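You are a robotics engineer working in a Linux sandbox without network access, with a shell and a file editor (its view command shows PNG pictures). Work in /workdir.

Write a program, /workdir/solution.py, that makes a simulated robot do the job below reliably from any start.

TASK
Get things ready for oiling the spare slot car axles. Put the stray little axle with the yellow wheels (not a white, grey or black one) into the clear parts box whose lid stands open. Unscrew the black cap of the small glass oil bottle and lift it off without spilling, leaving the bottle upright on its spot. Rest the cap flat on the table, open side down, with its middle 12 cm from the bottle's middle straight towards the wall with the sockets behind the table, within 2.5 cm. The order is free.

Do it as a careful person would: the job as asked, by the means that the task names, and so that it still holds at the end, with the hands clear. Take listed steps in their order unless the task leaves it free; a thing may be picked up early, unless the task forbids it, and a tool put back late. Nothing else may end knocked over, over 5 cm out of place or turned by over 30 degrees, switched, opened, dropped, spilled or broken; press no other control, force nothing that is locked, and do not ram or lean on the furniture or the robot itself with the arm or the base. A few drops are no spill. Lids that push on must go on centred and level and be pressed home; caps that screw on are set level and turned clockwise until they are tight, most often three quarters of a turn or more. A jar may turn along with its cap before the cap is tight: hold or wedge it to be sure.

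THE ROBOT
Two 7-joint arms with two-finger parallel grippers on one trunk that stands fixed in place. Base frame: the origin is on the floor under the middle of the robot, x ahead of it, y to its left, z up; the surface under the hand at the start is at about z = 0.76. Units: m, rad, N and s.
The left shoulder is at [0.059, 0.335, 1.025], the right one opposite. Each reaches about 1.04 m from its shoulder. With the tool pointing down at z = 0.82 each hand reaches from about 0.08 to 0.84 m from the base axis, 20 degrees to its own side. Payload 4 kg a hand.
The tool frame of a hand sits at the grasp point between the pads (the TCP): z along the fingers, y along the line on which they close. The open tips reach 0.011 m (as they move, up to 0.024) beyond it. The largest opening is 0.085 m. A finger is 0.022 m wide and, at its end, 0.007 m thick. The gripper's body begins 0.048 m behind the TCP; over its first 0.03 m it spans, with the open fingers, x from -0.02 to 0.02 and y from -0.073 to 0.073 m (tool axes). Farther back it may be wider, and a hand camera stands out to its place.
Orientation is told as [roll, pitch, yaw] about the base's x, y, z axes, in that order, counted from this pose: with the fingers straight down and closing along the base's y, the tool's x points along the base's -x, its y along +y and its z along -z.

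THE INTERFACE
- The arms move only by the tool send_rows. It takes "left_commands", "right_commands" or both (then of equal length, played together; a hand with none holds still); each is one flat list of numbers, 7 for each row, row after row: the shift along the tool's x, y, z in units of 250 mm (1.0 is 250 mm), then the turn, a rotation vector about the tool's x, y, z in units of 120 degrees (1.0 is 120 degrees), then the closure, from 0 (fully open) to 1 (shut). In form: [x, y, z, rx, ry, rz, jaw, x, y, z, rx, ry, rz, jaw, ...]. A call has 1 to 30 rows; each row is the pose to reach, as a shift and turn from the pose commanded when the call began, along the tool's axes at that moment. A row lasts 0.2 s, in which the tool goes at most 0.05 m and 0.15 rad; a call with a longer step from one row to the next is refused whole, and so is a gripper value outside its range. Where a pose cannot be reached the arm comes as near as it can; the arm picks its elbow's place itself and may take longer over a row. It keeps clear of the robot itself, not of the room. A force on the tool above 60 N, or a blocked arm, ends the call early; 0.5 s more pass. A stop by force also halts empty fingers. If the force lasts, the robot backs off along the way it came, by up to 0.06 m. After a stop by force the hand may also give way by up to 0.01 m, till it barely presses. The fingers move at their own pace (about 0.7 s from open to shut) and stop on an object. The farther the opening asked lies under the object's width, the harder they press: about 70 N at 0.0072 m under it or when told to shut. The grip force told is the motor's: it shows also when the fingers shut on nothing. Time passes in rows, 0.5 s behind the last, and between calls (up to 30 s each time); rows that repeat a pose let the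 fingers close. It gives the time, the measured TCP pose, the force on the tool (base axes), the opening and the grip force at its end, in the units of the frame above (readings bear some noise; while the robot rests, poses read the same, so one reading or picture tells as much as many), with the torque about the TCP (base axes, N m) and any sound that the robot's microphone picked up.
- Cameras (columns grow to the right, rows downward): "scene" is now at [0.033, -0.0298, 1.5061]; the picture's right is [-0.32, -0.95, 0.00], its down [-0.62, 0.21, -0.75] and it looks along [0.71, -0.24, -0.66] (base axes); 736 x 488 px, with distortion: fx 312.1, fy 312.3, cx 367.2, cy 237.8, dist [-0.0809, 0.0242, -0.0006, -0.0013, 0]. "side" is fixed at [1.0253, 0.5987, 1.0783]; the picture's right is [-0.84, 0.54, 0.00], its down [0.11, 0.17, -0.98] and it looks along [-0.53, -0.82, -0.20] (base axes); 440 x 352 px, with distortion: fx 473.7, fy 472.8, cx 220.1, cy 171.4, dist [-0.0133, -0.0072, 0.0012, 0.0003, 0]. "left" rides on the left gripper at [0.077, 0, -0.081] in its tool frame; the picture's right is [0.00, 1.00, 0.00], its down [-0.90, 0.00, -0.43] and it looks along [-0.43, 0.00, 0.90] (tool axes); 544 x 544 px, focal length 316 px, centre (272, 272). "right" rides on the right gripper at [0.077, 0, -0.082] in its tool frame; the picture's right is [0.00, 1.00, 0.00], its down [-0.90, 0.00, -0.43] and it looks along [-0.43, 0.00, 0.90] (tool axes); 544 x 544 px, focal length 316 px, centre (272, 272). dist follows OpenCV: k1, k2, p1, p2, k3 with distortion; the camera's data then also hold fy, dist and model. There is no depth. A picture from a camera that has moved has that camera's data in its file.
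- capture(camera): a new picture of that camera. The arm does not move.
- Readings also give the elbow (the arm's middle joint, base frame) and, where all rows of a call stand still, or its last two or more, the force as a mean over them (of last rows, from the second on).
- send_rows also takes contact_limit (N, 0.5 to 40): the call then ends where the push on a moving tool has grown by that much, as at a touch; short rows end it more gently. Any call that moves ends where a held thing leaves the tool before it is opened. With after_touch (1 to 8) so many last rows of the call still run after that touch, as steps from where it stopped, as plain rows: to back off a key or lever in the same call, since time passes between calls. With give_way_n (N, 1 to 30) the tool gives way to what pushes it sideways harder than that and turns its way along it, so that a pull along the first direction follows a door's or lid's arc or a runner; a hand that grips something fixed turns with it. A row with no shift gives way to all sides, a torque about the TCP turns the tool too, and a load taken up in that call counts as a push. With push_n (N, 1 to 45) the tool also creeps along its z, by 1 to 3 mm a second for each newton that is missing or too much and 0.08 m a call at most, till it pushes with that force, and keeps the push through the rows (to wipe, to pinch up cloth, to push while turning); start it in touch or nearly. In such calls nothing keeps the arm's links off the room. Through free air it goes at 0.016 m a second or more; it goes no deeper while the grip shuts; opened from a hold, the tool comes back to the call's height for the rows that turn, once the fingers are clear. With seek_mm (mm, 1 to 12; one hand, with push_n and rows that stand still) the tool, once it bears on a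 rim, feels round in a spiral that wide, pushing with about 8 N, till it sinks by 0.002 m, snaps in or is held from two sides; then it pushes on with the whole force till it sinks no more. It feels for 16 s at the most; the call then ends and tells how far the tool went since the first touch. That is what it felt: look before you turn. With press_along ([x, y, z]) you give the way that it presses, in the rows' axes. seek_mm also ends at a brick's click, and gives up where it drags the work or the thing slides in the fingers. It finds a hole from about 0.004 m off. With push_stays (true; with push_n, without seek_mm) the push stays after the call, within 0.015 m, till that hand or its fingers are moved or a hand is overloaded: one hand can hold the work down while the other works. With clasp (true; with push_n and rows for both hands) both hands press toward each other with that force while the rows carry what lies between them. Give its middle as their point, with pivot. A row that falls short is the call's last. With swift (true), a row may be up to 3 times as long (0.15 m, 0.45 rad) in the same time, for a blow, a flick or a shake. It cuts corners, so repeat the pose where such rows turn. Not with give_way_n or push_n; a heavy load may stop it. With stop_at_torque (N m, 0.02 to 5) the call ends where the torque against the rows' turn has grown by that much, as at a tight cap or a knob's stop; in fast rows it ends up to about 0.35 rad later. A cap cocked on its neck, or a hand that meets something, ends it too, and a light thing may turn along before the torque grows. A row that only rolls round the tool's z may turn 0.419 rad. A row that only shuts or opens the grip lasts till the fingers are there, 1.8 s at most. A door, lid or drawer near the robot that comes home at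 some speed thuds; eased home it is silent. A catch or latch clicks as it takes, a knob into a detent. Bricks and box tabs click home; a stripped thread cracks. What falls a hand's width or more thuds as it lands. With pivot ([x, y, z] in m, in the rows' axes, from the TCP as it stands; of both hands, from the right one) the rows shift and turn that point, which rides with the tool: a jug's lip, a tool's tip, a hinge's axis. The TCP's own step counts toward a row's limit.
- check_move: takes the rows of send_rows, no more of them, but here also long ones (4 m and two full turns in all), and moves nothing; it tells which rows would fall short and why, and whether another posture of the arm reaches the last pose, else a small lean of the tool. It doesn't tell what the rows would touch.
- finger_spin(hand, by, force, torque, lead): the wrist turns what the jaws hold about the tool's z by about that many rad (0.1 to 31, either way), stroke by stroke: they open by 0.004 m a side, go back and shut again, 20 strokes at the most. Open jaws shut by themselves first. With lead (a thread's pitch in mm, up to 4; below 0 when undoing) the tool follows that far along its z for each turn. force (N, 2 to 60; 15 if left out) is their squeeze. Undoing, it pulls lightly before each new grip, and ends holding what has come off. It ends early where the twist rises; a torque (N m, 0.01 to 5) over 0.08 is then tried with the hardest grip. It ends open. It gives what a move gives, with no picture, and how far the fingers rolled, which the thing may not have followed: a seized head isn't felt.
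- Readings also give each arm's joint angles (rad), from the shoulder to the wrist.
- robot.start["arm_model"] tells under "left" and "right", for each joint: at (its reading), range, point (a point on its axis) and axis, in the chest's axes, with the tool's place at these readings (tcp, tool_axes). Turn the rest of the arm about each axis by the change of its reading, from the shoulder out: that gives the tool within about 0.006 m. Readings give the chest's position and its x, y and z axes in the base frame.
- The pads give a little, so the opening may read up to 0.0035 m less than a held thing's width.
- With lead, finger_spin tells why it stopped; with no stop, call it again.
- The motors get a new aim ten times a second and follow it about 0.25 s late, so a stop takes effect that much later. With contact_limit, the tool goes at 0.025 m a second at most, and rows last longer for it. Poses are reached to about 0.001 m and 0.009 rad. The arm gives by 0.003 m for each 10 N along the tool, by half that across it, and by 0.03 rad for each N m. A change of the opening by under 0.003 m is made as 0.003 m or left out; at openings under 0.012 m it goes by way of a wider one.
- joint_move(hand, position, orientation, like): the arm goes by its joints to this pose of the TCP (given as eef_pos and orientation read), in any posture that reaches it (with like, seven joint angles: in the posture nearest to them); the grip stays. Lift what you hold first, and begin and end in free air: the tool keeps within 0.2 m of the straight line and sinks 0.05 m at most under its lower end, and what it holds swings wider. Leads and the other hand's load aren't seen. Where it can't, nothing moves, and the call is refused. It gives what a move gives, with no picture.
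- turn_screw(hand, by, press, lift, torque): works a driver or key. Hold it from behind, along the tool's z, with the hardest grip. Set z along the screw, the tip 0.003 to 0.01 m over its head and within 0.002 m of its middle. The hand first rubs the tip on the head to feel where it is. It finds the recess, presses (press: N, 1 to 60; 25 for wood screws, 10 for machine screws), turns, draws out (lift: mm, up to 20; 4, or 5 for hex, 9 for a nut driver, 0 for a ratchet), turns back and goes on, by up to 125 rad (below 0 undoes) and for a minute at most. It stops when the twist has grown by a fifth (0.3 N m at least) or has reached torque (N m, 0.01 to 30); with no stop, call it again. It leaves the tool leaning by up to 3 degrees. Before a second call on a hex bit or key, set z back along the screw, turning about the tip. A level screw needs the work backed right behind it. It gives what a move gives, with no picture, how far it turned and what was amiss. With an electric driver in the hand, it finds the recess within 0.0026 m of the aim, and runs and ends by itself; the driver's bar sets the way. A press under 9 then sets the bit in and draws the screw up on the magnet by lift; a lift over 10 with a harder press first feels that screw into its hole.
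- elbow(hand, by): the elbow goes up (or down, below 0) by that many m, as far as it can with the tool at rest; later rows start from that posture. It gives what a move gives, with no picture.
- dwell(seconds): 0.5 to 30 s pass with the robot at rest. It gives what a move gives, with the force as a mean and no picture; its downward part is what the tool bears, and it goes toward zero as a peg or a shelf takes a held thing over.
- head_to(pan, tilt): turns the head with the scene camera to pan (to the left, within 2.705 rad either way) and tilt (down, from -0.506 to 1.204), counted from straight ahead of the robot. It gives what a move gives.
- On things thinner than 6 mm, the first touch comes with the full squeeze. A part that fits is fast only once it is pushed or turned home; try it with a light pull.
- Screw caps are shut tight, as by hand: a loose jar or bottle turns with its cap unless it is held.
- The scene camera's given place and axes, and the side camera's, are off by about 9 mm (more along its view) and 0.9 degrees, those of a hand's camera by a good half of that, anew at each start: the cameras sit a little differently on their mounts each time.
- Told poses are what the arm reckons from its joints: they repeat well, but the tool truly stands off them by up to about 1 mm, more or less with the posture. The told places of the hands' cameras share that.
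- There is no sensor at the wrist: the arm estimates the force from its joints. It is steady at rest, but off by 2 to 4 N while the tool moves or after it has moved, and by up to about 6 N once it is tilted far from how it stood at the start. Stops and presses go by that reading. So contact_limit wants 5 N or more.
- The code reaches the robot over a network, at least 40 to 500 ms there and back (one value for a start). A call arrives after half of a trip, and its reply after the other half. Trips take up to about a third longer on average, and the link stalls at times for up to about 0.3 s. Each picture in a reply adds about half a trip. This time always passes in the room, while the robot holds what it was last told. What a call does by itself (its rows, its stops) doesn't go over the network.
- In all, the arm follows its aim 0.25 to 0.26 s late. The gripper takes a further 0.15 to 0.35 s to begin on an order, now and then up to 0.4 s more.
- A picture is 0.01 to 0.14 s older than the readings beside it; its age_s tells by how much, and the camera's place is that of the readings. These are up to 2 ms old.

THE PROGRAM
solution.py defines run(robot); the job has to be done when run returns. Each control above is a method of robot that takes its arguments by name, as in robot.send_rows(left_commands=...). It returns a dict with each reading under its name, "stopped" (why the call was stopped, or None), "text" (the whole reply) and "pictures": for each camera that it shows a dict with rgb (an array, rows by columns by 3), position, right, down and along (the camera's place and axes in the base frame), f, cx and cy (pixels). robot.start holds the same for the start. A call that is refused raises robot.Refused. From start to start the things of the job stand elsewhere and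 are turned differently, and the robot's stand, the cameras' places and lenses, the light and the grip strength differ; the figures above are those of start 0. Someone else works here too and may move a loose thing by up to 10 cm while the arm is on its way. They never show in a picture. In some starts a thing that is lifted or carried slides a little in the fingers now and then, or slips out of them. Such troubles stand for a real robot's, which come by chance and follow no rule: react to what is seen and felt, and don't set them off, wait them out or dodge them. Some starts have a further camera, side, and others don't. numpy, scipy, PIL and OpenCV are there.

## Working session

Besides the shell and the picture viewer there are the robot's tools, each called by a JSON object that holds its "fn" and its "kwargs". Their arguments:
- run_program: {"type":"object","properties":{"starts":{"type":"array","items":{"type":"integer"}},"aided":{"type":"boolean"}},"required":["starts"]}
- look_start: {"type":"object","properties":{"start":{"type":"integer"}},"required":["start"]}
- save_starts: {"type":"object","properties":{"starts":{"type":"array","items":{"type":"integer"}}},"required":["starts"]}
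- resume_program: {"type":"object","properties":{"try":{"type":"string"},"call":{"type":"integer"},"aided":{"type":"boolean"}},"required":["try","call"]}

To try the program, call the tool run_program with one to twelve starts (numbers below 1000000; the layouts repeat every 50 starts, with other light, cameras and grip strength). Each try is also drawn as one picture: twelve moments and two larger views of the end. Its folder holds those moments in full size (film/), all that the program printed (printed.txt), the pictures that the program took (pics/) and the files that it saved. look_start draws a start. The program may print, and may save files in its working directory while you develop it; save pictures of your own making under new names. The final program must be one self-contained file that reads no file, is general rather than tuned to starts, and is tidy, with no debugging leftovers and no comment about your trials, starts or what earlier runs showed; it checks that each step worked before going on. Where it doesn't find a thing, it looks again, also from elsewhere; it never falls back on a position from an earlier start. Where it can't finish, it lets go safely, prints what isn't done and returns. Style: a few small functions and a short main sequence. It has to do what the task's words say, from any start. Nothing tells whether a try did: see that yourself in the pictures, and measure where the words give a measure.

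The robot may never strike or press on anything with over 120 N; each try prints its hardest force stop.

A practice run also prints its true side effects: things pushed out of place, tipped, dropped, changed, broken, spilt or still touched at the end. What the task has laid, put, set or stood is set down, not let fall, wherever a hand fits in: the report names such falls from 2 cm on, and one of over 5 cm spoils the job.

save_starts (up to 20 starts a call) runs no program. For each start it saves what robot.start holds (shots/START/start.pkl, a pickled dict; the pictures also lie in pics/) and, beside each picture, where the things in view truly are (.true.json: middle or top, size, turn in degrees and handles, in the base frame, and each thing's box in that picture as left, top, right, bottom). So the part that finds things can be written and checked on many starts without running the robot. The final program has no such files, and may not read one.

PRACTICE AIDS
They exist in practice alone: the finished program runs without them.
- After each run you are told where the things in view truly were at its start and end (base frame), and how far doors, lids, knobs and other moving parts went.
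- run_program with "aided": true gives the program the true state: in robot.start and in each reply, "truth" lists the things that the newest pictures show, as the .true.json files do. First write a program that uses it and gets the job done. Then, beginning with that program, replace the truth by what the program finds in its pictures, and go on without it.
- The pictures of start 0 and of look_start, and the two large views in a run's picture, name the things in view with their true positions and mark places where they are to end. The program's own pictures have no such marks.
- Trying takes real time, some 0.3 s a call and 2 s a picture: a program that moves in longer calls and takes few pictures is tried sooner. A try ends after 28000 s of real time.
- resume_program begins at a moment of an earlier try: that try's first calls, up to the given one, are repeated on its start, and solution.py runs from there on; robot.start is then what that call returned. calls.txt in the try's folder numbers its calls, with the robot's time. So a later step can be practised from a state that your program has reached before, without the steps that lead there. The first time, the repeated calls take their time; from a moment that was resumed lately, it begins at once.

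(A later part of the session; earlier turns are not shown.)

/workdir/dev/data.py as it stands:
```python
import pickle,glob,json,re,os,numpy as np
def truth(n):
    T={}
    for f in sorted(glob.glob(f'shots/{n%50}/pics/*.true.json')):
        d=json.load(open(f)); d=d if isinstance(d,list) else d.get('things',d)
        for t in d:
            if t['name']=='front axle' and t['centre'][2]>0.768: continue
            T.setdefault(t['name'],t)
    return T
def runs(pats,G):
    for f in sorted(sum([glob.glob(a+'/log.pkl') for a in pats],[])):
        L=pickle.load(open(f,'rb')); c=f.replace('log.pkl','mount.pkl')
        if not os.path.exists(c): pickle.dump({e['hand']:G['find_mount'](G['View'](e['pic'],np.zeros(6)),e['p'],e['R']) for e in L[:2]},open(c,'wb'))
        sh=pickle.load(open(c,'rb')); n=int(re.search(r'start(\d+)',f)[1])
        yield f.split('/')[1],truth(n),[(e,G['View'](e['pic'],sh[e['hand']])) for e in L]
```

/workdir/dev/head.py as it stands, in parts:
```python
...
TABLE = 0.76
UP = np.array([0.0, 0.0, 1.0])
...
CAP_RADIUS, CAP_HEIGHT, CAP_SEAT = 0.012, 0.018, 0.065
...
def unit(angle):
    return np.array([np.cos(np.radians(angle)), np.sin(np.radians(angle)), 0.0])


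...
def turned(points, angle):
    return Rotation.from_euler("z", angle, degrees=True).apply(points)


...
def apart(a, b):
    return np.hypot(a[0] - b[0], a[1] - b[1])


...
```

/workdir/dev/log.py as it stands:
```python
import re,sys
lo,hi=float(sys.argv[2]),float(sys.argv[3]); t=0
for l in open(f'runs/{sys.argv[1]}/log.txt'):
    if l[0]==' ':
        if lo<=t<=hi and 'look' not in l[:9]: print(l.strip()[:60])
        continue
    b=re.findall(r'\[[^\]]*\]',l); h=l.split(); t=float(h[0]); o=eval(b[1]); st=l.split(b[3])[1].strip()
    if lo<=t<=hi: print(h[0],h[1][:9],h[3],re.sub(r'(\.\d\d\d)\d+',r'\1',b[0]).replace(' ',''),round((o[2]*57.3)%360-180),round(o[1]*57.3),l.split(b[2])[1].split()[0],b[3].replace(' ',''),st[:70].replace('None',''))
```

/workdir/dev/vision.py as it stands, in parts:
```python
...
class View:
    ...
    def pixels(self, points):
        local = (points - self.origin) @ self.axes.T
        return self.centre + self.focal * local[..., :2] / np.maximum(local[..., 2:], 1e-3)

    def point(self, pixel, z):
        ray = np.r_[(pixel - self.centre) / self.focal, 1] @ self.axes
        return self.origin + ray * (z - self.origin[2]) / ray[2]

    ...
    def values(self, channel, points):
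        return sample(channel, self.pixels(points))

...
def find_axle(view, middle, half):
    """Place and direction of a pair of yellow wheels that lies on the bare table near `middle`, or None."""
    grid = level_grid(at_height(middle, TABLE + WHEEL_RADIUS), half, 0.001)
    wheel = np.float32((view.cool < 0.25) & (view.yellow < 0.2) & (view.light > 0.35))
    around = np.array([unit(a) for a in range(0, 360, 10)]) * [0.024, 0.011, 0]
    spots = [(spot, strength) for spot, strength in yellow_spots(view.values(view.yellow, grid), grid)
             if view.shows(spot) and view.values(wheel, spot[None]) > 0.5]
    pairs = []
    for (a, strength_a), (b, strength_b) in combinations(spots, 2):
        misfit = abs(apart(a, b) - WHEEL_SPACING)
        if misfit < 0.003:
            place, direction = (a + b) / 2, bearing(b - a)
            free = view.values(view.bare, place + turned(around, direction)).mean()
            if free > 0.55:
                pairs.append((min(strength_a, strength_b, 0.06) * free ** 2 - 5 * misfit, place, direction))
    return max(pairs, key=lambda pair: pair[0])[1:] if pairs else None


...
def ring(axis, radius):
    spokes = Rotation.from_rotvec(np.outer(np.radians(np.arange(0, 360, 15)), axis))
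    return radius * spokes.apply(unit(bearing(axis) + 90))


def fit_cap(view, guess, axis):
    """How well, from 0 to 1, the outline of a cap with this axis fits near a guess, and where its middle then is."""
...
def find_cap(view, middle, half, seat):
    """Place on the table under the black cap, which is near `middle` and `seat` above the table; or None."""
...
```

View /workdir/dev/m.png

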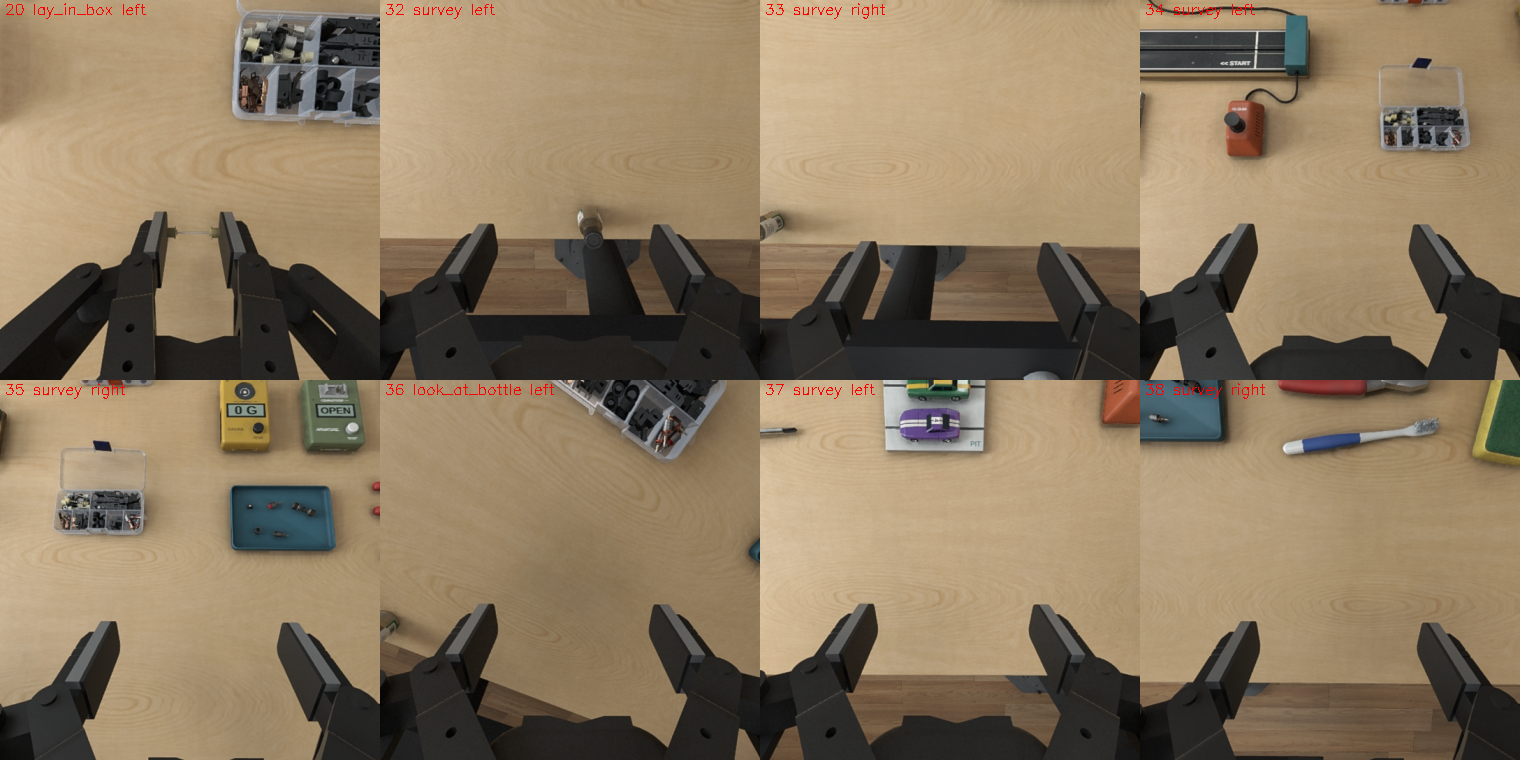

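```bash
cd /workdir && python3 dev/log.py 019_start22 215 330 | cut -c1-100 | grep -v "^lid" | tail -62; grep -n "  look" runs/019_start22/log.txt | tail -16| awk '{printf "%s:%s%s ",$3,$4,$5}'
```

```text
216.7 lower_cap l [0.584,0.033,0.878] 20 0 0.0185 [0.6,0.8,0.2,1.1,-0.2,1.2,-0.7] 
217.9 rise l [0.583,0.033,0.889] 20 0 0.0185 [0.6,0.8,0.2,1.1,-0.2,1.2,-0.7] 
219.3 set_down r [0.509,0.025,0.787] 75 73 0.0309 [0.1,1.2,-0.2,2.0,1.1,-1.2,0.1] stopped in row 3 (
220.7 grip r [0.509,0.025,0.787] 74 73 0.0403 [0.1,1.2,-0.2,2.0,1.1,-1.2,0.1] 
222.9 grip r [0.509,0.025,0.787] 74 73 0.0853 [0.1,1.2,-0.2,2.0,1.1,-1.2,0.1] 
224.9 release r [0.490,-0.039,0.807] 74 74 0.0853 [-0.1,1.1,-0.1,2.1,1.3,-1.2,0.1] 
227.2 rise r [0.491,-0.038,0.890] 75 74 0.0853 [-0.1,0.9,-0.1,2.2,1.3,-1.2,-0.0] 
229.2 visit r [0.449,-0.179,0.949] 74 74 0.0853 [-0.4,0.7,0.0,2.2,1.8,-1.3,-0.2] 
237.7 swing r [0.56,-0.48,0.959] 0 15 0.0853 [-0.4,0.4,-0.1,1.7,-0.0,0.8,0.4] 
239.8 travel l [0.631,0.032,0.829] -10 0 0.0848 [0.5,1.0,0.1,1.0,-0.1,1.2,-0.2] 
243.1 travel l [0.631,0.032,0.830] -70 0 0.0848 [0.4,1.0,-0.1,1.0,0.1,1.2,0.7] 
245.4 rise l [0.632,0.032,0.89] -70 0 0.0848 [0.4,0.9,-0.1,0.9,0.1,1.3,0.7] 
246.8 rise l [0.632,0.032,0.950] -70 0 0.0848 [0.4,0.9,-0.1,0.7,0.1,1.5,0.7] 
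251.6 swing l [0.62,0.140,0.97] 0 35 0.0848 [0.7,0.4,0.4,1.8,0.2,0.4,-0.6] 
255.2 travel l [0.888,0.045,0.83] 10 40 0.0848 [0.6,1.3,0.4,0.5,0.0,0.8,-0.7] 
258.5 travel l [0.888,0.046,0.829] -50 40 0.0848 [0.1,1.3,-0.5,0.5,0.0,0.8,0.8] 
260.9 rise l [0.888,0.046,0.890] -50 40 0.0848 [0.1,1.3,-0.5,0.4,0.0,0.9,0.7] 
263.9 visit l [0.620,0.141,0.969] 0 35 0.0848 [0.8,0.4,0.4,1.8,0.1,0.4,-0.5] 
267.1 visit r [0.621,-0.140,0.970] 0 35 0.0853 [0.6,0.4,0.2,1.8,0.4,0.4,-0.8] 
270.7 visit l [0.559,0.480,0.961] 0 15 0.0848 [-0.3,0.4,0.1,1.7,-0.2,0.8,0.5] 
273.7 travel r [0.716,-0.406,0.828] 10 0 0.0853 [-0.2,1.0,-0.2,0.8,0.2,1.3,0.2] 
277.1 travel r [0.718,-0.405,0.830] -50 0 0.0853 [-0.1,1.0,0.0,0.8,-0.0,1.3,-0.7] 
279.4 rise r [0.718,-0.405,0.890] -50 0 0.0853 [-0.1,1.0,0.0,0.7,-0.0,1.4,-0.7] 
282.4 visit r [0.500,-0.148,0.978] 0 10 0.0853 [0.3,0.4,-0.2,1.7,0.2,1.0,-0.6] 
285.4 visit l [0.499,0.149,0.979] 0 10 0.0848 [0.5,0.3,0.1,1.7,0.1,1.0,-0.5] 
289.1 visit r [0.560,-0.480,0.959] 0 15 0.0853 [-0.4,0.4,-0.1,1.7,-0.0,0.8,0.3] 
291.4 travel l [0.572,0.034,0.849] 30 0 0.0848 [0.6,0.8,0.1,1.2,-0.1,1.1,-1.0] 
292.6 travel l [0.573,0.033,0.830] 30 0 0.0848 [0.6,0.9,0.1,1.2,-0.1,1.0,-1.0] 
295.9 travel l [0.573,0.033,0.83] -30 0 0.0848 [0.5,0.9,-0.1,1.2,0.1,1.1,-0.1] 
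298.7 rise l [0.572,0.033,0.853] -30 0 0.0447 [0.5,0.8,-0.1,1.2,0.1,1.1,-0.1] 
300.8 travel l [0.575,0.032,0.852] 0 0 0.0447 [0.5,0.8,0.0,1.2,-0.0,1.1,-0.5] 
304.2 move_cap l [0.574,0.033,0.792] 0 0 0.0447 [0.5,0.9,0.0,1.2,0.0,1.0,-0.5] 
306.5 grip l [0.574,0.033,0.792] 0 0 0.0231 [0.5,0.9,0.0,1.2,-0.0,1.0,-0.5] 
307.9 rise l [0.574,0.033,0.826] 0 0 0.0231 [0.5,0.9,0.0,1.2,-0.0,1.0,-0.5] 
309.9 travel l [0.633,0.031,0.824] -30 0 0.0231 [0.4,1.0,-0.1,0.9,0.1,1.2,-0.0] 
313.4 set_down l [0.634,0.031,0.792] -30 0 0.0231 [0.4,1.1,-0.1,1.0,0.1,1.1,-0.0] stopped in row 14 
315.1 grip l [0.634,0.031,0.792] -30 0 0.0323 [0.4,1.1,-0.1,1.0,0.1,1.1,-0.0] 
316.7 rise l [0.633,0.031,0.890] -30 0 0.0323 [0.4,1.0,-0.1,0.8,0.1,1.3,-0.0] 
318.3 travel l [0.631,0.033,0.829] -10 0 0.0853 [0.5,1.0,-0.0,1.0,0.0,1.2,-0.3] 
321.6 travel l [0.632,0.033,0.829] -70 0 0.0853 [0.4,1.0,-0.3,1.0,0.2,1.2,0.6] 
323.9 rise l [0.632,0.033,0.890] -70 0 0.0853 [0.4,1.0,-0.3,0.9,0.2,1.3,0.6] 
325.3 rise l [0.632,0.032,0.949] -70 0 0.0853 [0.4,0.9,-0.3,0.7,0.2,1.5,0.6] 
328.6 swing l [0.560,0.480,0.960] 0 15 0.0853 [-0.4,0.4,-0.1,1.6,-0.0,0.8,0.4] 
30:look_at_bottleleft 31:hold_bottleright 32:take_cap_offright 33:locate_capleft 34:locate_capleft 35:surveyleft 36:locate_capleft 37:locate_capleft 38:surveyright 39:locate_capright 40:locate_capright 41:surveyleft 42:locate_capleft 43:locate_capleft 44:locate_capleft 45:locate_capleft 
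```

```bash
cd /workdir && cat > dev/t9.py <<'E'
import sys; sys.path.insert(0,'dev')
exec(open('dev/head.py').read()+open('dev/vision.py').read())
from data import *
for name,T,L in runs(sys.argv[1:],globals()):
    b=T['axle oil bottle']['centre']; a=T['front axle']['centre']; out=[]
    for i,(e,v) in enumerate(L):
        if e['tag'] not in('survey','get_bearings'): continue
        m=v.point(v.centre,TABLE)
        for seat in (0,CAP_SEAT):
            p=find_cap(v,m,0.25,seat)
            if p is not None:
                g=(p+(seat+.009)*UP)[None]
                true=seat and apart(p,b)<.01
                out.append(f"{i}{e['hand'][0]}{'B' if seat else 'c'}{'' if true else (p-b)[:2].round(2)} c{v.values(v.cool,g+ring(UP,.005)).mean():.2f} l{v.values(v.light,g+ring(UP,.005)).mean():.2f} m{fit_cap(v,g[0],UP)[0]:.2f}")
        p=find_axle(v,m,.3)
        if p is not None and apart(p[0],a)>.01: out.append(f"{i}{e['hand'][0]}AXLE{(p[0]-b)[:2].round(2)}")
    print(name,' | '.join(out))
E
python3 dev/t9.py 'runs/018*' 'runs/017*' 'runs/019_start2[23]' | cut -c1-900
```

```text
017_start300 0lc[-0.03 -0.02] c0.38 l0.28 m0.81 | 0lB c0.38 l0.32 m0.79 | 1rc[ 0.4  -0.07] c0.54 l0.40 m0.56 | 1rB[ 0.08 -0.12] c0.23 l0.36 m0.54 | 2lc[-0.03 -0.02] c0.39 l0.28 m0.80 | 2lB c0.38 l0.31 m0.79 | 3rc[ 0.4  -0.07] c0.54 l0.40 m0.56 | 3rB[ 0.08 -0.12] c0.23 l0.35 m0.55 | 4lc[-0.01 -0.02] c0.38 l0.28 m0.81 | 4lB c0.38 l0.27 m0.73 | 5lc[-0.03 -0.02] c0.39 l0.28 m0.81 | 5lB c0.38 l0.32 m0.78 | 6lc[-0.01 -0.02] c0.38 l0.28 m0.82 | 6lB c0.38 l0.27 m0.74 | 8lc[-0.01 -0.02] c0.38 l0.28 m0.83 | 8lB c0.38 l0.28 m0.74 | 14lc[-0.01 -0.02] c0.37 l0.28 m0.81 | 14lB c0.38 l0.27 m0.74
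017_start32 0lc[ 0.4  -0.08] c0.40 l0.45 m0.54 | 0lB[0.4  0.11] c0.93 l0.39 m0.66 | 1rc[ 0.4  -0.08] c0.39 l0.52 m0.51 | 1rB[ 0.13 -0.12] c0.22 l0.36 m0.55 | 2lc[ 0.4  -0.08] c0.39 l0.46 m0.53 | 2lB[0.4  0.11] c0.94 l0.39 m0.65 | 3lc[ 0.4  -0.08] c0.40 l0.45 m0.54 | 3lB[0.4  0.11] c0.93 l0.39 m0.65 | 4lc[-0.02 -0.02] c0.38 l0.27 m0.82 | 4lB c0.38 l0.31 m0.74 | 5rc[-0.08 -0.37] c0.26 l0.39 m0.52 | 5rB[-0.06 -0.34] c0.26 l0.37 m0.51 | 6lc[-0.02 -0.02] c0.38 l0.27 m0.81 | 6lB c0.38 l0.31 m0.75 | 12lc[-0.02 -0.02] c0.38 l0.27 m0.82 | 12lB c0.38 l0.31 m0.74
017_start33 0lc[-0.03 -0.02] c0.40 l0.30 m0.80 | 0lB c0.39 l0.33 m0.79 | 1rc[ 0.4  -0.08] c0.48 l0.42 m0.58 | 1rB[ 0.08 -0.31] c0.28 l0.41 m0.51 | 2lc[-0.03 -0.02] c0.41 l0.30 m0.80 | 2lB c0.39 l0.33 m0.79 | 3rc[ 0.4  -0.07] c0.51 l0.42 m0.58 | 3rB[ 0.08 -0.31] c0.28 l0.40 m0.52 | 4lc[-0.01 -0.02] c0.39 l0.28 m0.84 | 4lB c0.39 l0.28 m0.69 | 5lc[-0.03 -0.02] c0.41 l0.30 m0.80 | 5lB c0.40 l0.33 m0.79 | 6lc[-0.01 -0.02] c0.39 l0.28 m0.84 | 6lB c0.39 l0.28 m0.71 | 8lc[-0.01 -0.02] c0.39 l0.28 m0.84 | 8lB c0.39 l0.28 m0.70 | 14lc[-0.01 -0.02] c0.39 l0.28 m0.83 | 14lB c0.39 l0.28 m0.72
017_start34 0lc[ 0.4  -0.08] c0.42 l0.44 m0.52 | 0lB[0.4 0.1] c0.91 l0.40 m0.56 | 1rc[ 0.4  -0.07] c0.43 l0.50 m0.54 | 1rB[ 0.14 -0.12] c0.19 l0.34 m0.55 | 2lc[ 0.4  -0.08] c0.41 l0.44 m0.52 | 2lB[0.4 0.1] c0.92 l0.40 m0.56 | 3lc[ 0.4  -0.08] c0.41 l0.44 m0.52 | 3lB[0.4 0.1] c0.92 l0.40 m0.57 | 4lc[-0.02 -0.02] c0.35 l0.25 m0.78 | 4lB c0.35 l0.30 m0.76 | 5rB[-0.05 -0.34] c0.29 l0.37 m0.53 | 6lc[-0.02 -0.02] c0.35 l0.25 m0.78 | 6lB c0.35 l0.30 m0.76 | 12lc[-0.02 -0.02] c0.35 l0.26 m0.80 | 12lB c0.35 l0.30 m0.74 | 18lc[0.12 0.  ] c0.36 l0.29 m0.97 | 18lB[0.13 0.01] c0.32 l0.33 m0.59
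017_start35 0lc[ 0.4  -0.08] c0.41 l0.45 m0.54 | 0lB[0.41 0.1 ] c0.95 l0.40 m0.59 | 1rc[ 0.4  -0.08] c0.41 l0.53 m0.54 | 1rB[ 0.13 -0.12] c0.20 l0.35 m0.54 | 2lc[ 0.4  -0.08] c0.41 l0.45 m0.55 | 2lB[0.41 0.1 ] c0.95 l0.40 m0.58 | 3lc[ 0.4  -0.08] c0.41 l0.45 m0.55 | 3lB[0.41 0.1 ] c0.94 l0.41 m0.58 | 4lc[-0.02 -0.02] c0.37 l0.26 m0.80 | 4lB c0.37 l0.30 m0.77 | 5rc[-0.08 -0.36] c0.26 l0.40 m0.54 | 5rB[-0.05 -0.33] c0.27 l0.38 m0.51 | 6lc[-0.02 -0.02] c0.37 l0.26 m0.80 | 6lB c0.37 l0.30 m0.76 | 12lc[-0.02 -0.02] c0.37 l0.27 m0.81 | 12lB c0.37 l0.30 m0.76
017_start36 0lc[ 0.4  -0.08] c0.36 l0.46 m0.52 | 0lB[0.4  0.11] c0.96 l0.38 m0.67 | 1rc[ 0.39 -0.08] c0.39 l0.52 m0.53 | 1rB[ 0.13 -0.32] c0.30 l0.39 m0.54 | 2lc[ 0.4  -0.08] c0.37 l0.46 m0.53 | 2lB[0.4  0.11] c0.96 l0.38 m0.67 | 3lc[ 0.4  -0.08] c0.36 l0.46 m0.53 | 3lB[0.4  0.11] c0.96 l0.38 m0.67 | 4lc[-0.02 -0.02] c0.34 l0.28 m0.79 | 4lB c0.35 l0.32 m0.75 | 6lc[-0.02 -0.02] c0.35 l0.28 m0.79 | 6lB c0.35 l0.32 m0.75 | 12lc[-0.02 -0.02] c0.34 l0.27 m0.79 | 12lB c0.35 l0.32 m0.74
017_start37 0lc[-0.01 -0.  ] c0.38 l0.29 m0.82 | 0lB c0.38 l0.31 m0.66 | 1rB[ 0.19 -0.49] c1.00 l0.36 m0.57 | 2lc[-0.01 -0.01] c0.38 l0.29 m0.81 | 2lB c0.39 l0.31 m0.67 | 3lc[-0.01 -0.01] c0.38 l0.29 m0.81 | 3lB c0.38 l0.31 m0.66 | 4lc[ 0.01 -0.01] c0.39 l0.49 m0.62 | 4lB c0.39 l0.47 m0.76 | 6lc[-0.01 -0.01] c0.38 l0.29 m0.81 | 6lB c0.38 l0.31 m0.66 | 7lc[ 0.01 -0.01] c0.40 l0.49 m0.61 | 7lB c0.39 l0.47 m0.76 | 13lc[ 0.01 -0.01] c0.39 l0.49 m0.64 | 13lB c0.39 l0.47 m0.76
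017_start38 0lc[ 0.4  -0.09] c0.52 l0.28 m0.54 | 1rB[ 0.08 -0.07] c0.22 l0.36 m0.56 | 2lc[ 0.4  -0.09] c0.54 l0.28 m0.55 | 3rB[ 0.08 -0.07] c0.23 l0.36 m0.56 | 4lc[-0.01 -0.04] c0.38 l0.22 m0.72 | 4lB c0.38 l0.29 m0.84 | 5lc[ 0.4  -0.09] c0.56 l0.27 m0.57 | 6lc[-0.01 -0.04] c0.37 l0.22 m0.73 | 6lB c0.38 l0.29 m0.84 | 7rc[-0.    0.05] c0.45 l0.54 m0.72 | 7rB c0.34 l0.39 m0.93 | 8lc[-0.01 -0.04] c0.38 l0.21 m0.73 | 8lB c0.38 l0.29 m0.85 | 8lAXLE[-0.24 -0.03] | 14lc[-0.01 -0.04] c0.38 l0.22 m0.72 | 14lB c0.38 l0.29 m0.84
018_start15 0lc[ 0.4  -0.09] c0.37 l0.44 m0.52 | 0lB[0.41 0.11] c0.92 l0.38 m0.55 | 1rc[ 0.4  -0.08] c0.45 l0.49 m0.55 | 2lc[ 0.4  -0.09] c0.38 l0.43 m0.52 | 2lB[0.14 0.21] c0.19 l0.37 m0.55 | 3lc[ 0.4  -0.09] c0.37 l0.43 m0.52 | 3lB[0.14 0.21] c0.20 l0.37 m0.56 | 4lc[-0.02 -0.03] c0.34 l0.24 m0.73 | 4lB c0.35 l0.31 m0.82 | 5lc[-0.02 -0.03] c0.35 l0.24 m0.73 | 5lB c0.35 l0.32 m0.81 | 11lc[-0.02 -0.03] c0.34 l0.24 m0.73 | 11lB c0.35 l0.31 m0.80
018_start16 0lc[-0.03 -0.01] c0.37 l0.29 m0.80 | 0lB c0.37 l0.33 m0.79 | 0lAXLE[ 0.01 -0.  ] | 1rc[ 0.4  -0.07] c0.49 l0.42 m0.55 | 1rB[ 0.07 -0.17] c0.21 l0.36 m0.53 | 2lc[-0.03 -0.  ] c0.37 l0.30 m0.75 | 2lB c0.36 l0.33 m0.79 | 2lAXLE[ 0.01 -0.  ] | 3rc[ 0.4  -0.07] c0.48 l0.44 m0.54 | 3rB[ 0.07 -0.17] c0.22 l0.36 m0.54 | 4lc[-0.01 -0.01] c0.38 l0.31 m0.72 | 4lB c0.38 l0.31 m0.87 | 5lc[-0.03 -0.  ] c0.36 l0.29 m0.79 | 5lB c0.37 l0.33 m0.78 | 5lAXLE[ 0.01 -0.  ] | 6lc[-0.01 -0.01] c0.37 l0.31 m0.74 | 6lB c0.37 l0.31 m0.88 | 8lc[-0.01 -0.01] c0.37 l0.32 m0.72 | 8lB c0.36 l0.32 m0.87 | 14lc[-0.01 -0.01] c0.37 l0.32 m0.73 | 14lB c0.37 l0.31 m0.87
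018_start19 0lc[-0.03 -0.02] c0.36 l0.27 m0.77 | 0lB c0.36 l0.31 m0.80 | 2lc[-0.03 -0.02] c0.37 l0.27 m0.77 | 2lB c0.37 l0.31 m0.80 | 4lc[-0.01 -0.02] c0.38 l0.27 m0.77 | 4lB c0.38 l0.27 m0.71 | 5lc[-0.03 -0.02] c0.38 l0.27 m0.77 | 5lB c0.38 l0.30 m0.80 | 5lAXLE[ 0. -0.] | 6lc[-0.01 -0.02] c0.37 l0.27 m0.79 | 6lB c0.37 l0.27 m0.70 | 8lc[-0.01 -0.02] c0.37 l0.26 m0.78 | 8lB c0.37 l0.27 m0.70 | 14lc[-0.01 -0.02] c0.37 l0.27 m0.77 | 14lB c0.38 l0.27 m0.70
018_start20 0lc[-0.03 -0.  ] c0.34 l0.30 m0.83 | 0lB c0.35 l0.33 m0.73 | 1rB[ 0.08 -0.17] c0.21 l0.37 m0.55 | 2lc[-0.03 -0.  ] c0.35 l0.30 m0.83 | 2lB c0.35 l0.33 m0.75 | 3rB[ 0.08 -0.17] c0.22 l0.37 m0.55 | 4lc[-0.01 -0.01] c0.35 l0.30 m0.76 | 4lB c0.35 l0.30 m0.82 | 5lc[-0.03 -0.  ] c0.35 l0.30 m0.82 | 5lB c0.35 l0.33 m0.76 | 6lc[-0.01 -0.01] c0.35 l0.30 m0.77 | 6lB c0.35 l0.30 m0.81 | 7lc[-0.01 -0.01] c0.35 l0.30 m0.77 | 7lB c0.35 l0.30 m0.81 | 13lc[-0.01 -0.01] c0.35 l0.30 m0.77 | 13lB c0.36 l0.30 m0.79
018_start21 0lc[-0.01 -0.02] c0.38 l0.27 m0.86 | 0lB c0.38 l0.30 m0.67 | 1rB[ 0.04 -0.12] c0.20 l0.37 m0.56 | 2lc[-0.01 -0.02] c0.39 l0.27 m0.84 | 2lB c0.39 l0.29 m0.71 | 3lc[-0.01 -0.02] c0.38 l0.27 m0.85 | 3lB c0.39 l0.29 m0.70 | 4lc[ 0.01 -0.02] c0.40 l0.32 m0.81 | 4lB c0.40 l0.32 m0.74 | 6lc[ 0.01 -0.02] c0.40 l0.32 m0.82 | 6lB c0.40 l0.32 m0.72 | 12lc[ 0.01 -0.02] c0.40 l0.32 m0.81 | 12lB c0.40 l0.32 m0.75
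018_start34 0lc[ 0.4  -0.08] c0.42 l0.44 m0.51 | 0lB[0.4 0.1] c0.91 l0.40 m0.58 | 1rc[ 0.4  -0.07] c0.42 l0.51 m0.53 | 1rB[ 0.14 -0.12] c0.19 l0.34 m0.55 | 2lc[ 0.4  -0.08] c0.41 l0.44 m0.51 | 2lB[0.4  0.11] c0.94 l0.39 m0.64 | 3lc[ 0.4  -0.08] c0.41 l0.44 m0.52 | 3lB[0.4  0.11] c0.94 l0.39 m0.66 | 4lc[-0.02 -0.02] c0.35 l0.25 m0.79 | 4lB c0.35 l0.30 m0.75 | 5rc[-0.08 -0.36] c0.28 l0.38 m0.52 | 5rB[-0.05 -0.34] c0.29 l0.37 m0.53 | 6lc[-0.02 -0.02] c0.34 l0.25 m0.79 | 6lB c0.35 l0.30 m0.75 | 12lc[-0.02 -0.02] c0.35 l0.25 m0.80 | 12lB c0.35 l0.29 m0.75
019_start22 0lc[ 0.4  -0.08] c0.40 l0.47 m0.54 | 0lB[0.13 0.11] c0.23 l0.38 m0.54 | 0lAXLE[ 0.01 -0.  ] | 1rc[ 0.4  -0.07] c0.42 l0.52 m0.52 | 2lc[ 0.4  -0.08] c0.40 l0.46 m0.54 | 2lB[0.13 0.11] c0.23 l0.38 m0.54 | 2lAXLE[ 0.01 -0.  ] | 3rc[ 0.4  -0.07] c0.42 l0.52 m0.52 | 4lc[-0.02 -0.01] c0.34 l0.27 m0.82 | 4lB c0.34 l0.30 m0.69 | 5lc[ 0.41 -0.09] c0.54 l0.45 m0.55 | 5lB[0.41 0.1 ] c0.95 l0.41 m0.60 | 6lc[-0.02 -0.01] c0.34 l0.27 m0.81 | 6lB c0.34 l0.31 m0.70 | 7lc[-0.02 -0.01] c0.34 l0.27 m0.81 | 7lB c0.33 l0.31 m0.71 | 10lc[ 0.4  -0.08] c0.40 l0.47 m0.55 | 10lB[ 0.13 -0.09] c0.31 l0.39 m0.54 | 10lAXLE[ 0.01 -0.  ] | 11lc[-0.02 -0.01] c0.34 l0.27 m0.82 | 11lB c0.34 l0.31 m0.69 | 12lc[-0.02 -0.01] c0.34 l0.27 m0.81 | 12lB c0.34 l0.31 m0.70 | 16lc[ 0.4  -0.08] c0.40 l0.47 m0.56 | 16lB[0.41 0.1 ] c0.94 l0.41 m0.61 | 16lAXLE[ 0.16 -0.08] | 17lc[-0.02 -0.01] c0.34 l0.27 m0.81 | 17lB c0.34 
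019_start23 0lc[ 0.4  -0.08] c0.42 l0.44 m0.54 | 0lB[0.4 0.1] c0.93 l0.39 m0.60 | 1rc[ 0.4  -0.08] c0.39 l0.54 m0.52 | 1rB[ 0.12 -0.12] c0.26 l0.39 m0.52 | 2lc[ 0.4  -0.08] c0.42 l0.44 m0.54 | 2lB[0.4 0.1] c0.93 l0.39 m0.60 | 3lc[ 0.4  -0.08] c0.42 l0.45 m0.54 | 3lB[0.4 0.1] c0.93 l0.39 m0.58 | 4lc[-0.02 -0.02] c0.36 l0.26 m0.81 | 4lB c0.37 l0.30 m0.74 | 5lc[-0.02 -0.02] c0.36 l0.26 m0.81 | 5lB c0.37 l0.30 m0.73 | 8lc[ 0.4  -0.08] c0.42 l0.45 m0.54 | 8lB[0.4  0.11] c0.94 l0.39 m0.64 | 9lc[-0.02 -0.02] c0.36 l0.27 m0.81 | 9lB c0.36 l0.30 m0.75 | 10lc[-0.02 -0.02] c0.36 l0.26 m0.81 | 10lB c0.36 l0.30 m0.74 | 14lc[ 0.4  -0.08] c0.43 l0.44 m0.54 | 14lB[0.4  0.11] c0.94 l0.38 m0.63 | 14lAXLE[ 0.14 -0.02] | 15lc[-0.02 -0.02] c0.37 l0.26 m0.82 | 15lB c0.37 l0.30 m0.75 | 15lAXLE[ 0.14 -0.02] | 16lc[-0.02 -0.02] c0.37 l0.26 m0.81 | 16lB c0.37 l0.30 m0.75 | 16lAXLE[ 0.14 -0.02] | 21lc[ 0.4  -0.08]
```

```bash
cd /workdir && cat > dev/t10.py <<'E'
import sys; sys.path.insert(0,'dev')
src=open('dev/head.py').read()+open('dev/vision.py').read()
src=src.replace("                pairs.append(","                ALL.append((place,direction,min(strength_a,strength_b),free,misfit)); pairs.append(")
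exec(src)
from data import *
TR=[];FA=[];ims=[]
for name,T,L in runs(sys.argv[1:],globals()):
    b=T['axle oil bottle']['centre']; a=T['front axle']['centre']; out=[]
    for i,(e,v) in enumerate(L):
        if e['tag'] not in('survey','get_bearings'): continue
        ALL=[]; find_axle(v,v.point(v.centre,TABLE),.3)
        for p,d,s,f,m in ALL:
            around = p+turned(np.array([unit(a) for a in range(0, 360, 10)]) * [0.024, 0.011, 0],d)
            w=v.values(v.woodiness,around); l=v.values(v.light,around)
            row=[s,f,m*1000,np.median(w),np.median(l),np.median(v.values(v.cool,around)),np.percentile(l,80)/np.percentile(l,30)]
            if apart(p,a)<.008: TR.append(row)
            else:
                FA.append(row); print(name,i,(p-b)[:2].round(2),np.round(row,3))
                u=v.pixels(p).astype(int); ims.append(cv2.resize(cv2.getRectSubPix(e['pic']['rgb'],(100,100),(float(u[0]),float(u[1])))[...,::-1],(200,200)))
print(len(TR)); print(np.percentile(TR,[0,2,10,50,90,98,100],axis=0).round(3))
while len(ims)%8: ims.append(ims[0]*0)
cv2.imwrite('dev/m.png',np.vstack([np.hstack(ims[i:i+8]) for i in range(0,len(ims),8)]))
E
python3 dev/t10.py 'runs/018*' 'runs/017*' 'runs/016*' 'runs/010*' 'runs/009*' | cut -c1-200
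```

```text
009_start10 5 [ 0.38 -0.02] [0.018 0.99  2.788 0.964 0.994 0.006 1.031]
009_start12 2 [ 0.01 -0.  ] [ 0.029  0.925  1.293  0.807  0.775 -0.037  1.347]
009_start12 5 [0.01 0.  ] [ 0.02   0.958  1.466  0.798  0.791 -0.035  1.349]
009_start13 8 [0. 0.] [ 0.032  0.998  0.787  0.562  0.58  -0.02   1.895]
009_start8 1 [-0.    0.01] [ 0.027  0.975  2.497  0.625  0.601 -0.02   1.65 ]
009_start8 1 [0.01 0.01] [ 0.027  0.967  0.611  0.588  0.628 -0.009  1.987]
009_start8 6 [0. 0.] [0.02  0.868 1.213 0.82  0.861 0.045 1.369]
010_start121 1 [0.01 0.01] [0.027 0.965 1.908 0.581 0.626 0.005 1.862]
010_start121 3 [0.01 0.01] [0.041 0.949 1.653 0.56  0.597 0.009 1.882]
010_start20016 0 [ 0.01 -0.  ] [ 0.02   0.944  1.593  0.801  0.768 -0.034  1.203]
010_start519 1 [-0. -0.] [0.041 0.583 2.711 0.545 0.6   0.11  2.552]
010_start519 8 [-0.  0.] [0.02  0.889 2.655 0.741 0.805 0.074 1.421]
010_start73020 2 [0.01 0.  ] [ 0.021  0.912  1.784  0.766  0.766 -0.029  1.313]
010_start73020 5 [ 0.01 -0.  ] [ 0.019  0.886  1.549  0.789  0.776 -0.022  1.278]
017_start300 7 [-0.01 -0.  ] [0.021 0.942 2.444 0.671 0.687 0.048 1.505]
017_start38 7 [0.01 0.  ] [ 0.022  1.     2.618  0.582  0.623 -0.022  1.918]
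017_start38 8 [-0.24 -0.03] [ 0.019  0.566  0.303  0.502  0.467 -0.094  1.133]
018_start16 0 [ 0.01 -0.  ] [ 0.022  0.953  1.561  0.797  0.782 -0.041  1.236]
018_start16 2 [0. 0.] [ 0.025  0.88   2.924  0.736  0.696 -0.017  1.355]
018_start16 2 [ 0.01 -0.  ] [ 0.023  0.909  1.462  0.817  0.781 -0.04   1.246]
018_start16 5 [ 0.01 -0.  ] [ 0.027  0.943  1.335  0.81   0.785 -0.041  1.214]
018_start19 5 [ 0. -0.] [ 0.018  0.861  0.206  0.704  0.699 -0.031  1.353]
018_start20 0 [0.01 0.  ] [ 0.019  0.96   1.657  0.811  0.804 -0.037  1.248]
018_start20 2 [0.01 0.  ] [ 0.021  0.957  1.955  0.806  0.799 -0.033  1.255]
018_start21 1 [0.01 0.01] [ 0.04   0.936  1.49   0.573  0.586 -0.011  1.968]
018_start21 5 [0. 0.] [0.025 0.877 1.595 0.802 0.85  0.049 1.418]
106
[[ 0.039  0.75   0.007  0.833  0.802 -0.078  1.006]
 [ 0.043  0.835  0.017  0.857  0.811 -0.075  1.019]
 [ 0.045  1.     0.046  0.889  0.862 -0.047  1.026]
 [ 0.051  1.     0.18   0.951  0.931 -0.027  1.041]
 [ 0.06   1.     0.508  0.991  1.001  0.012  1.071]
 [ 0.076  1.     0.805  1.041  1.068  0.041  1.082]
 [ 0.082  1.     1.196  1.055  1.094  0.062  1.2  ]]
```

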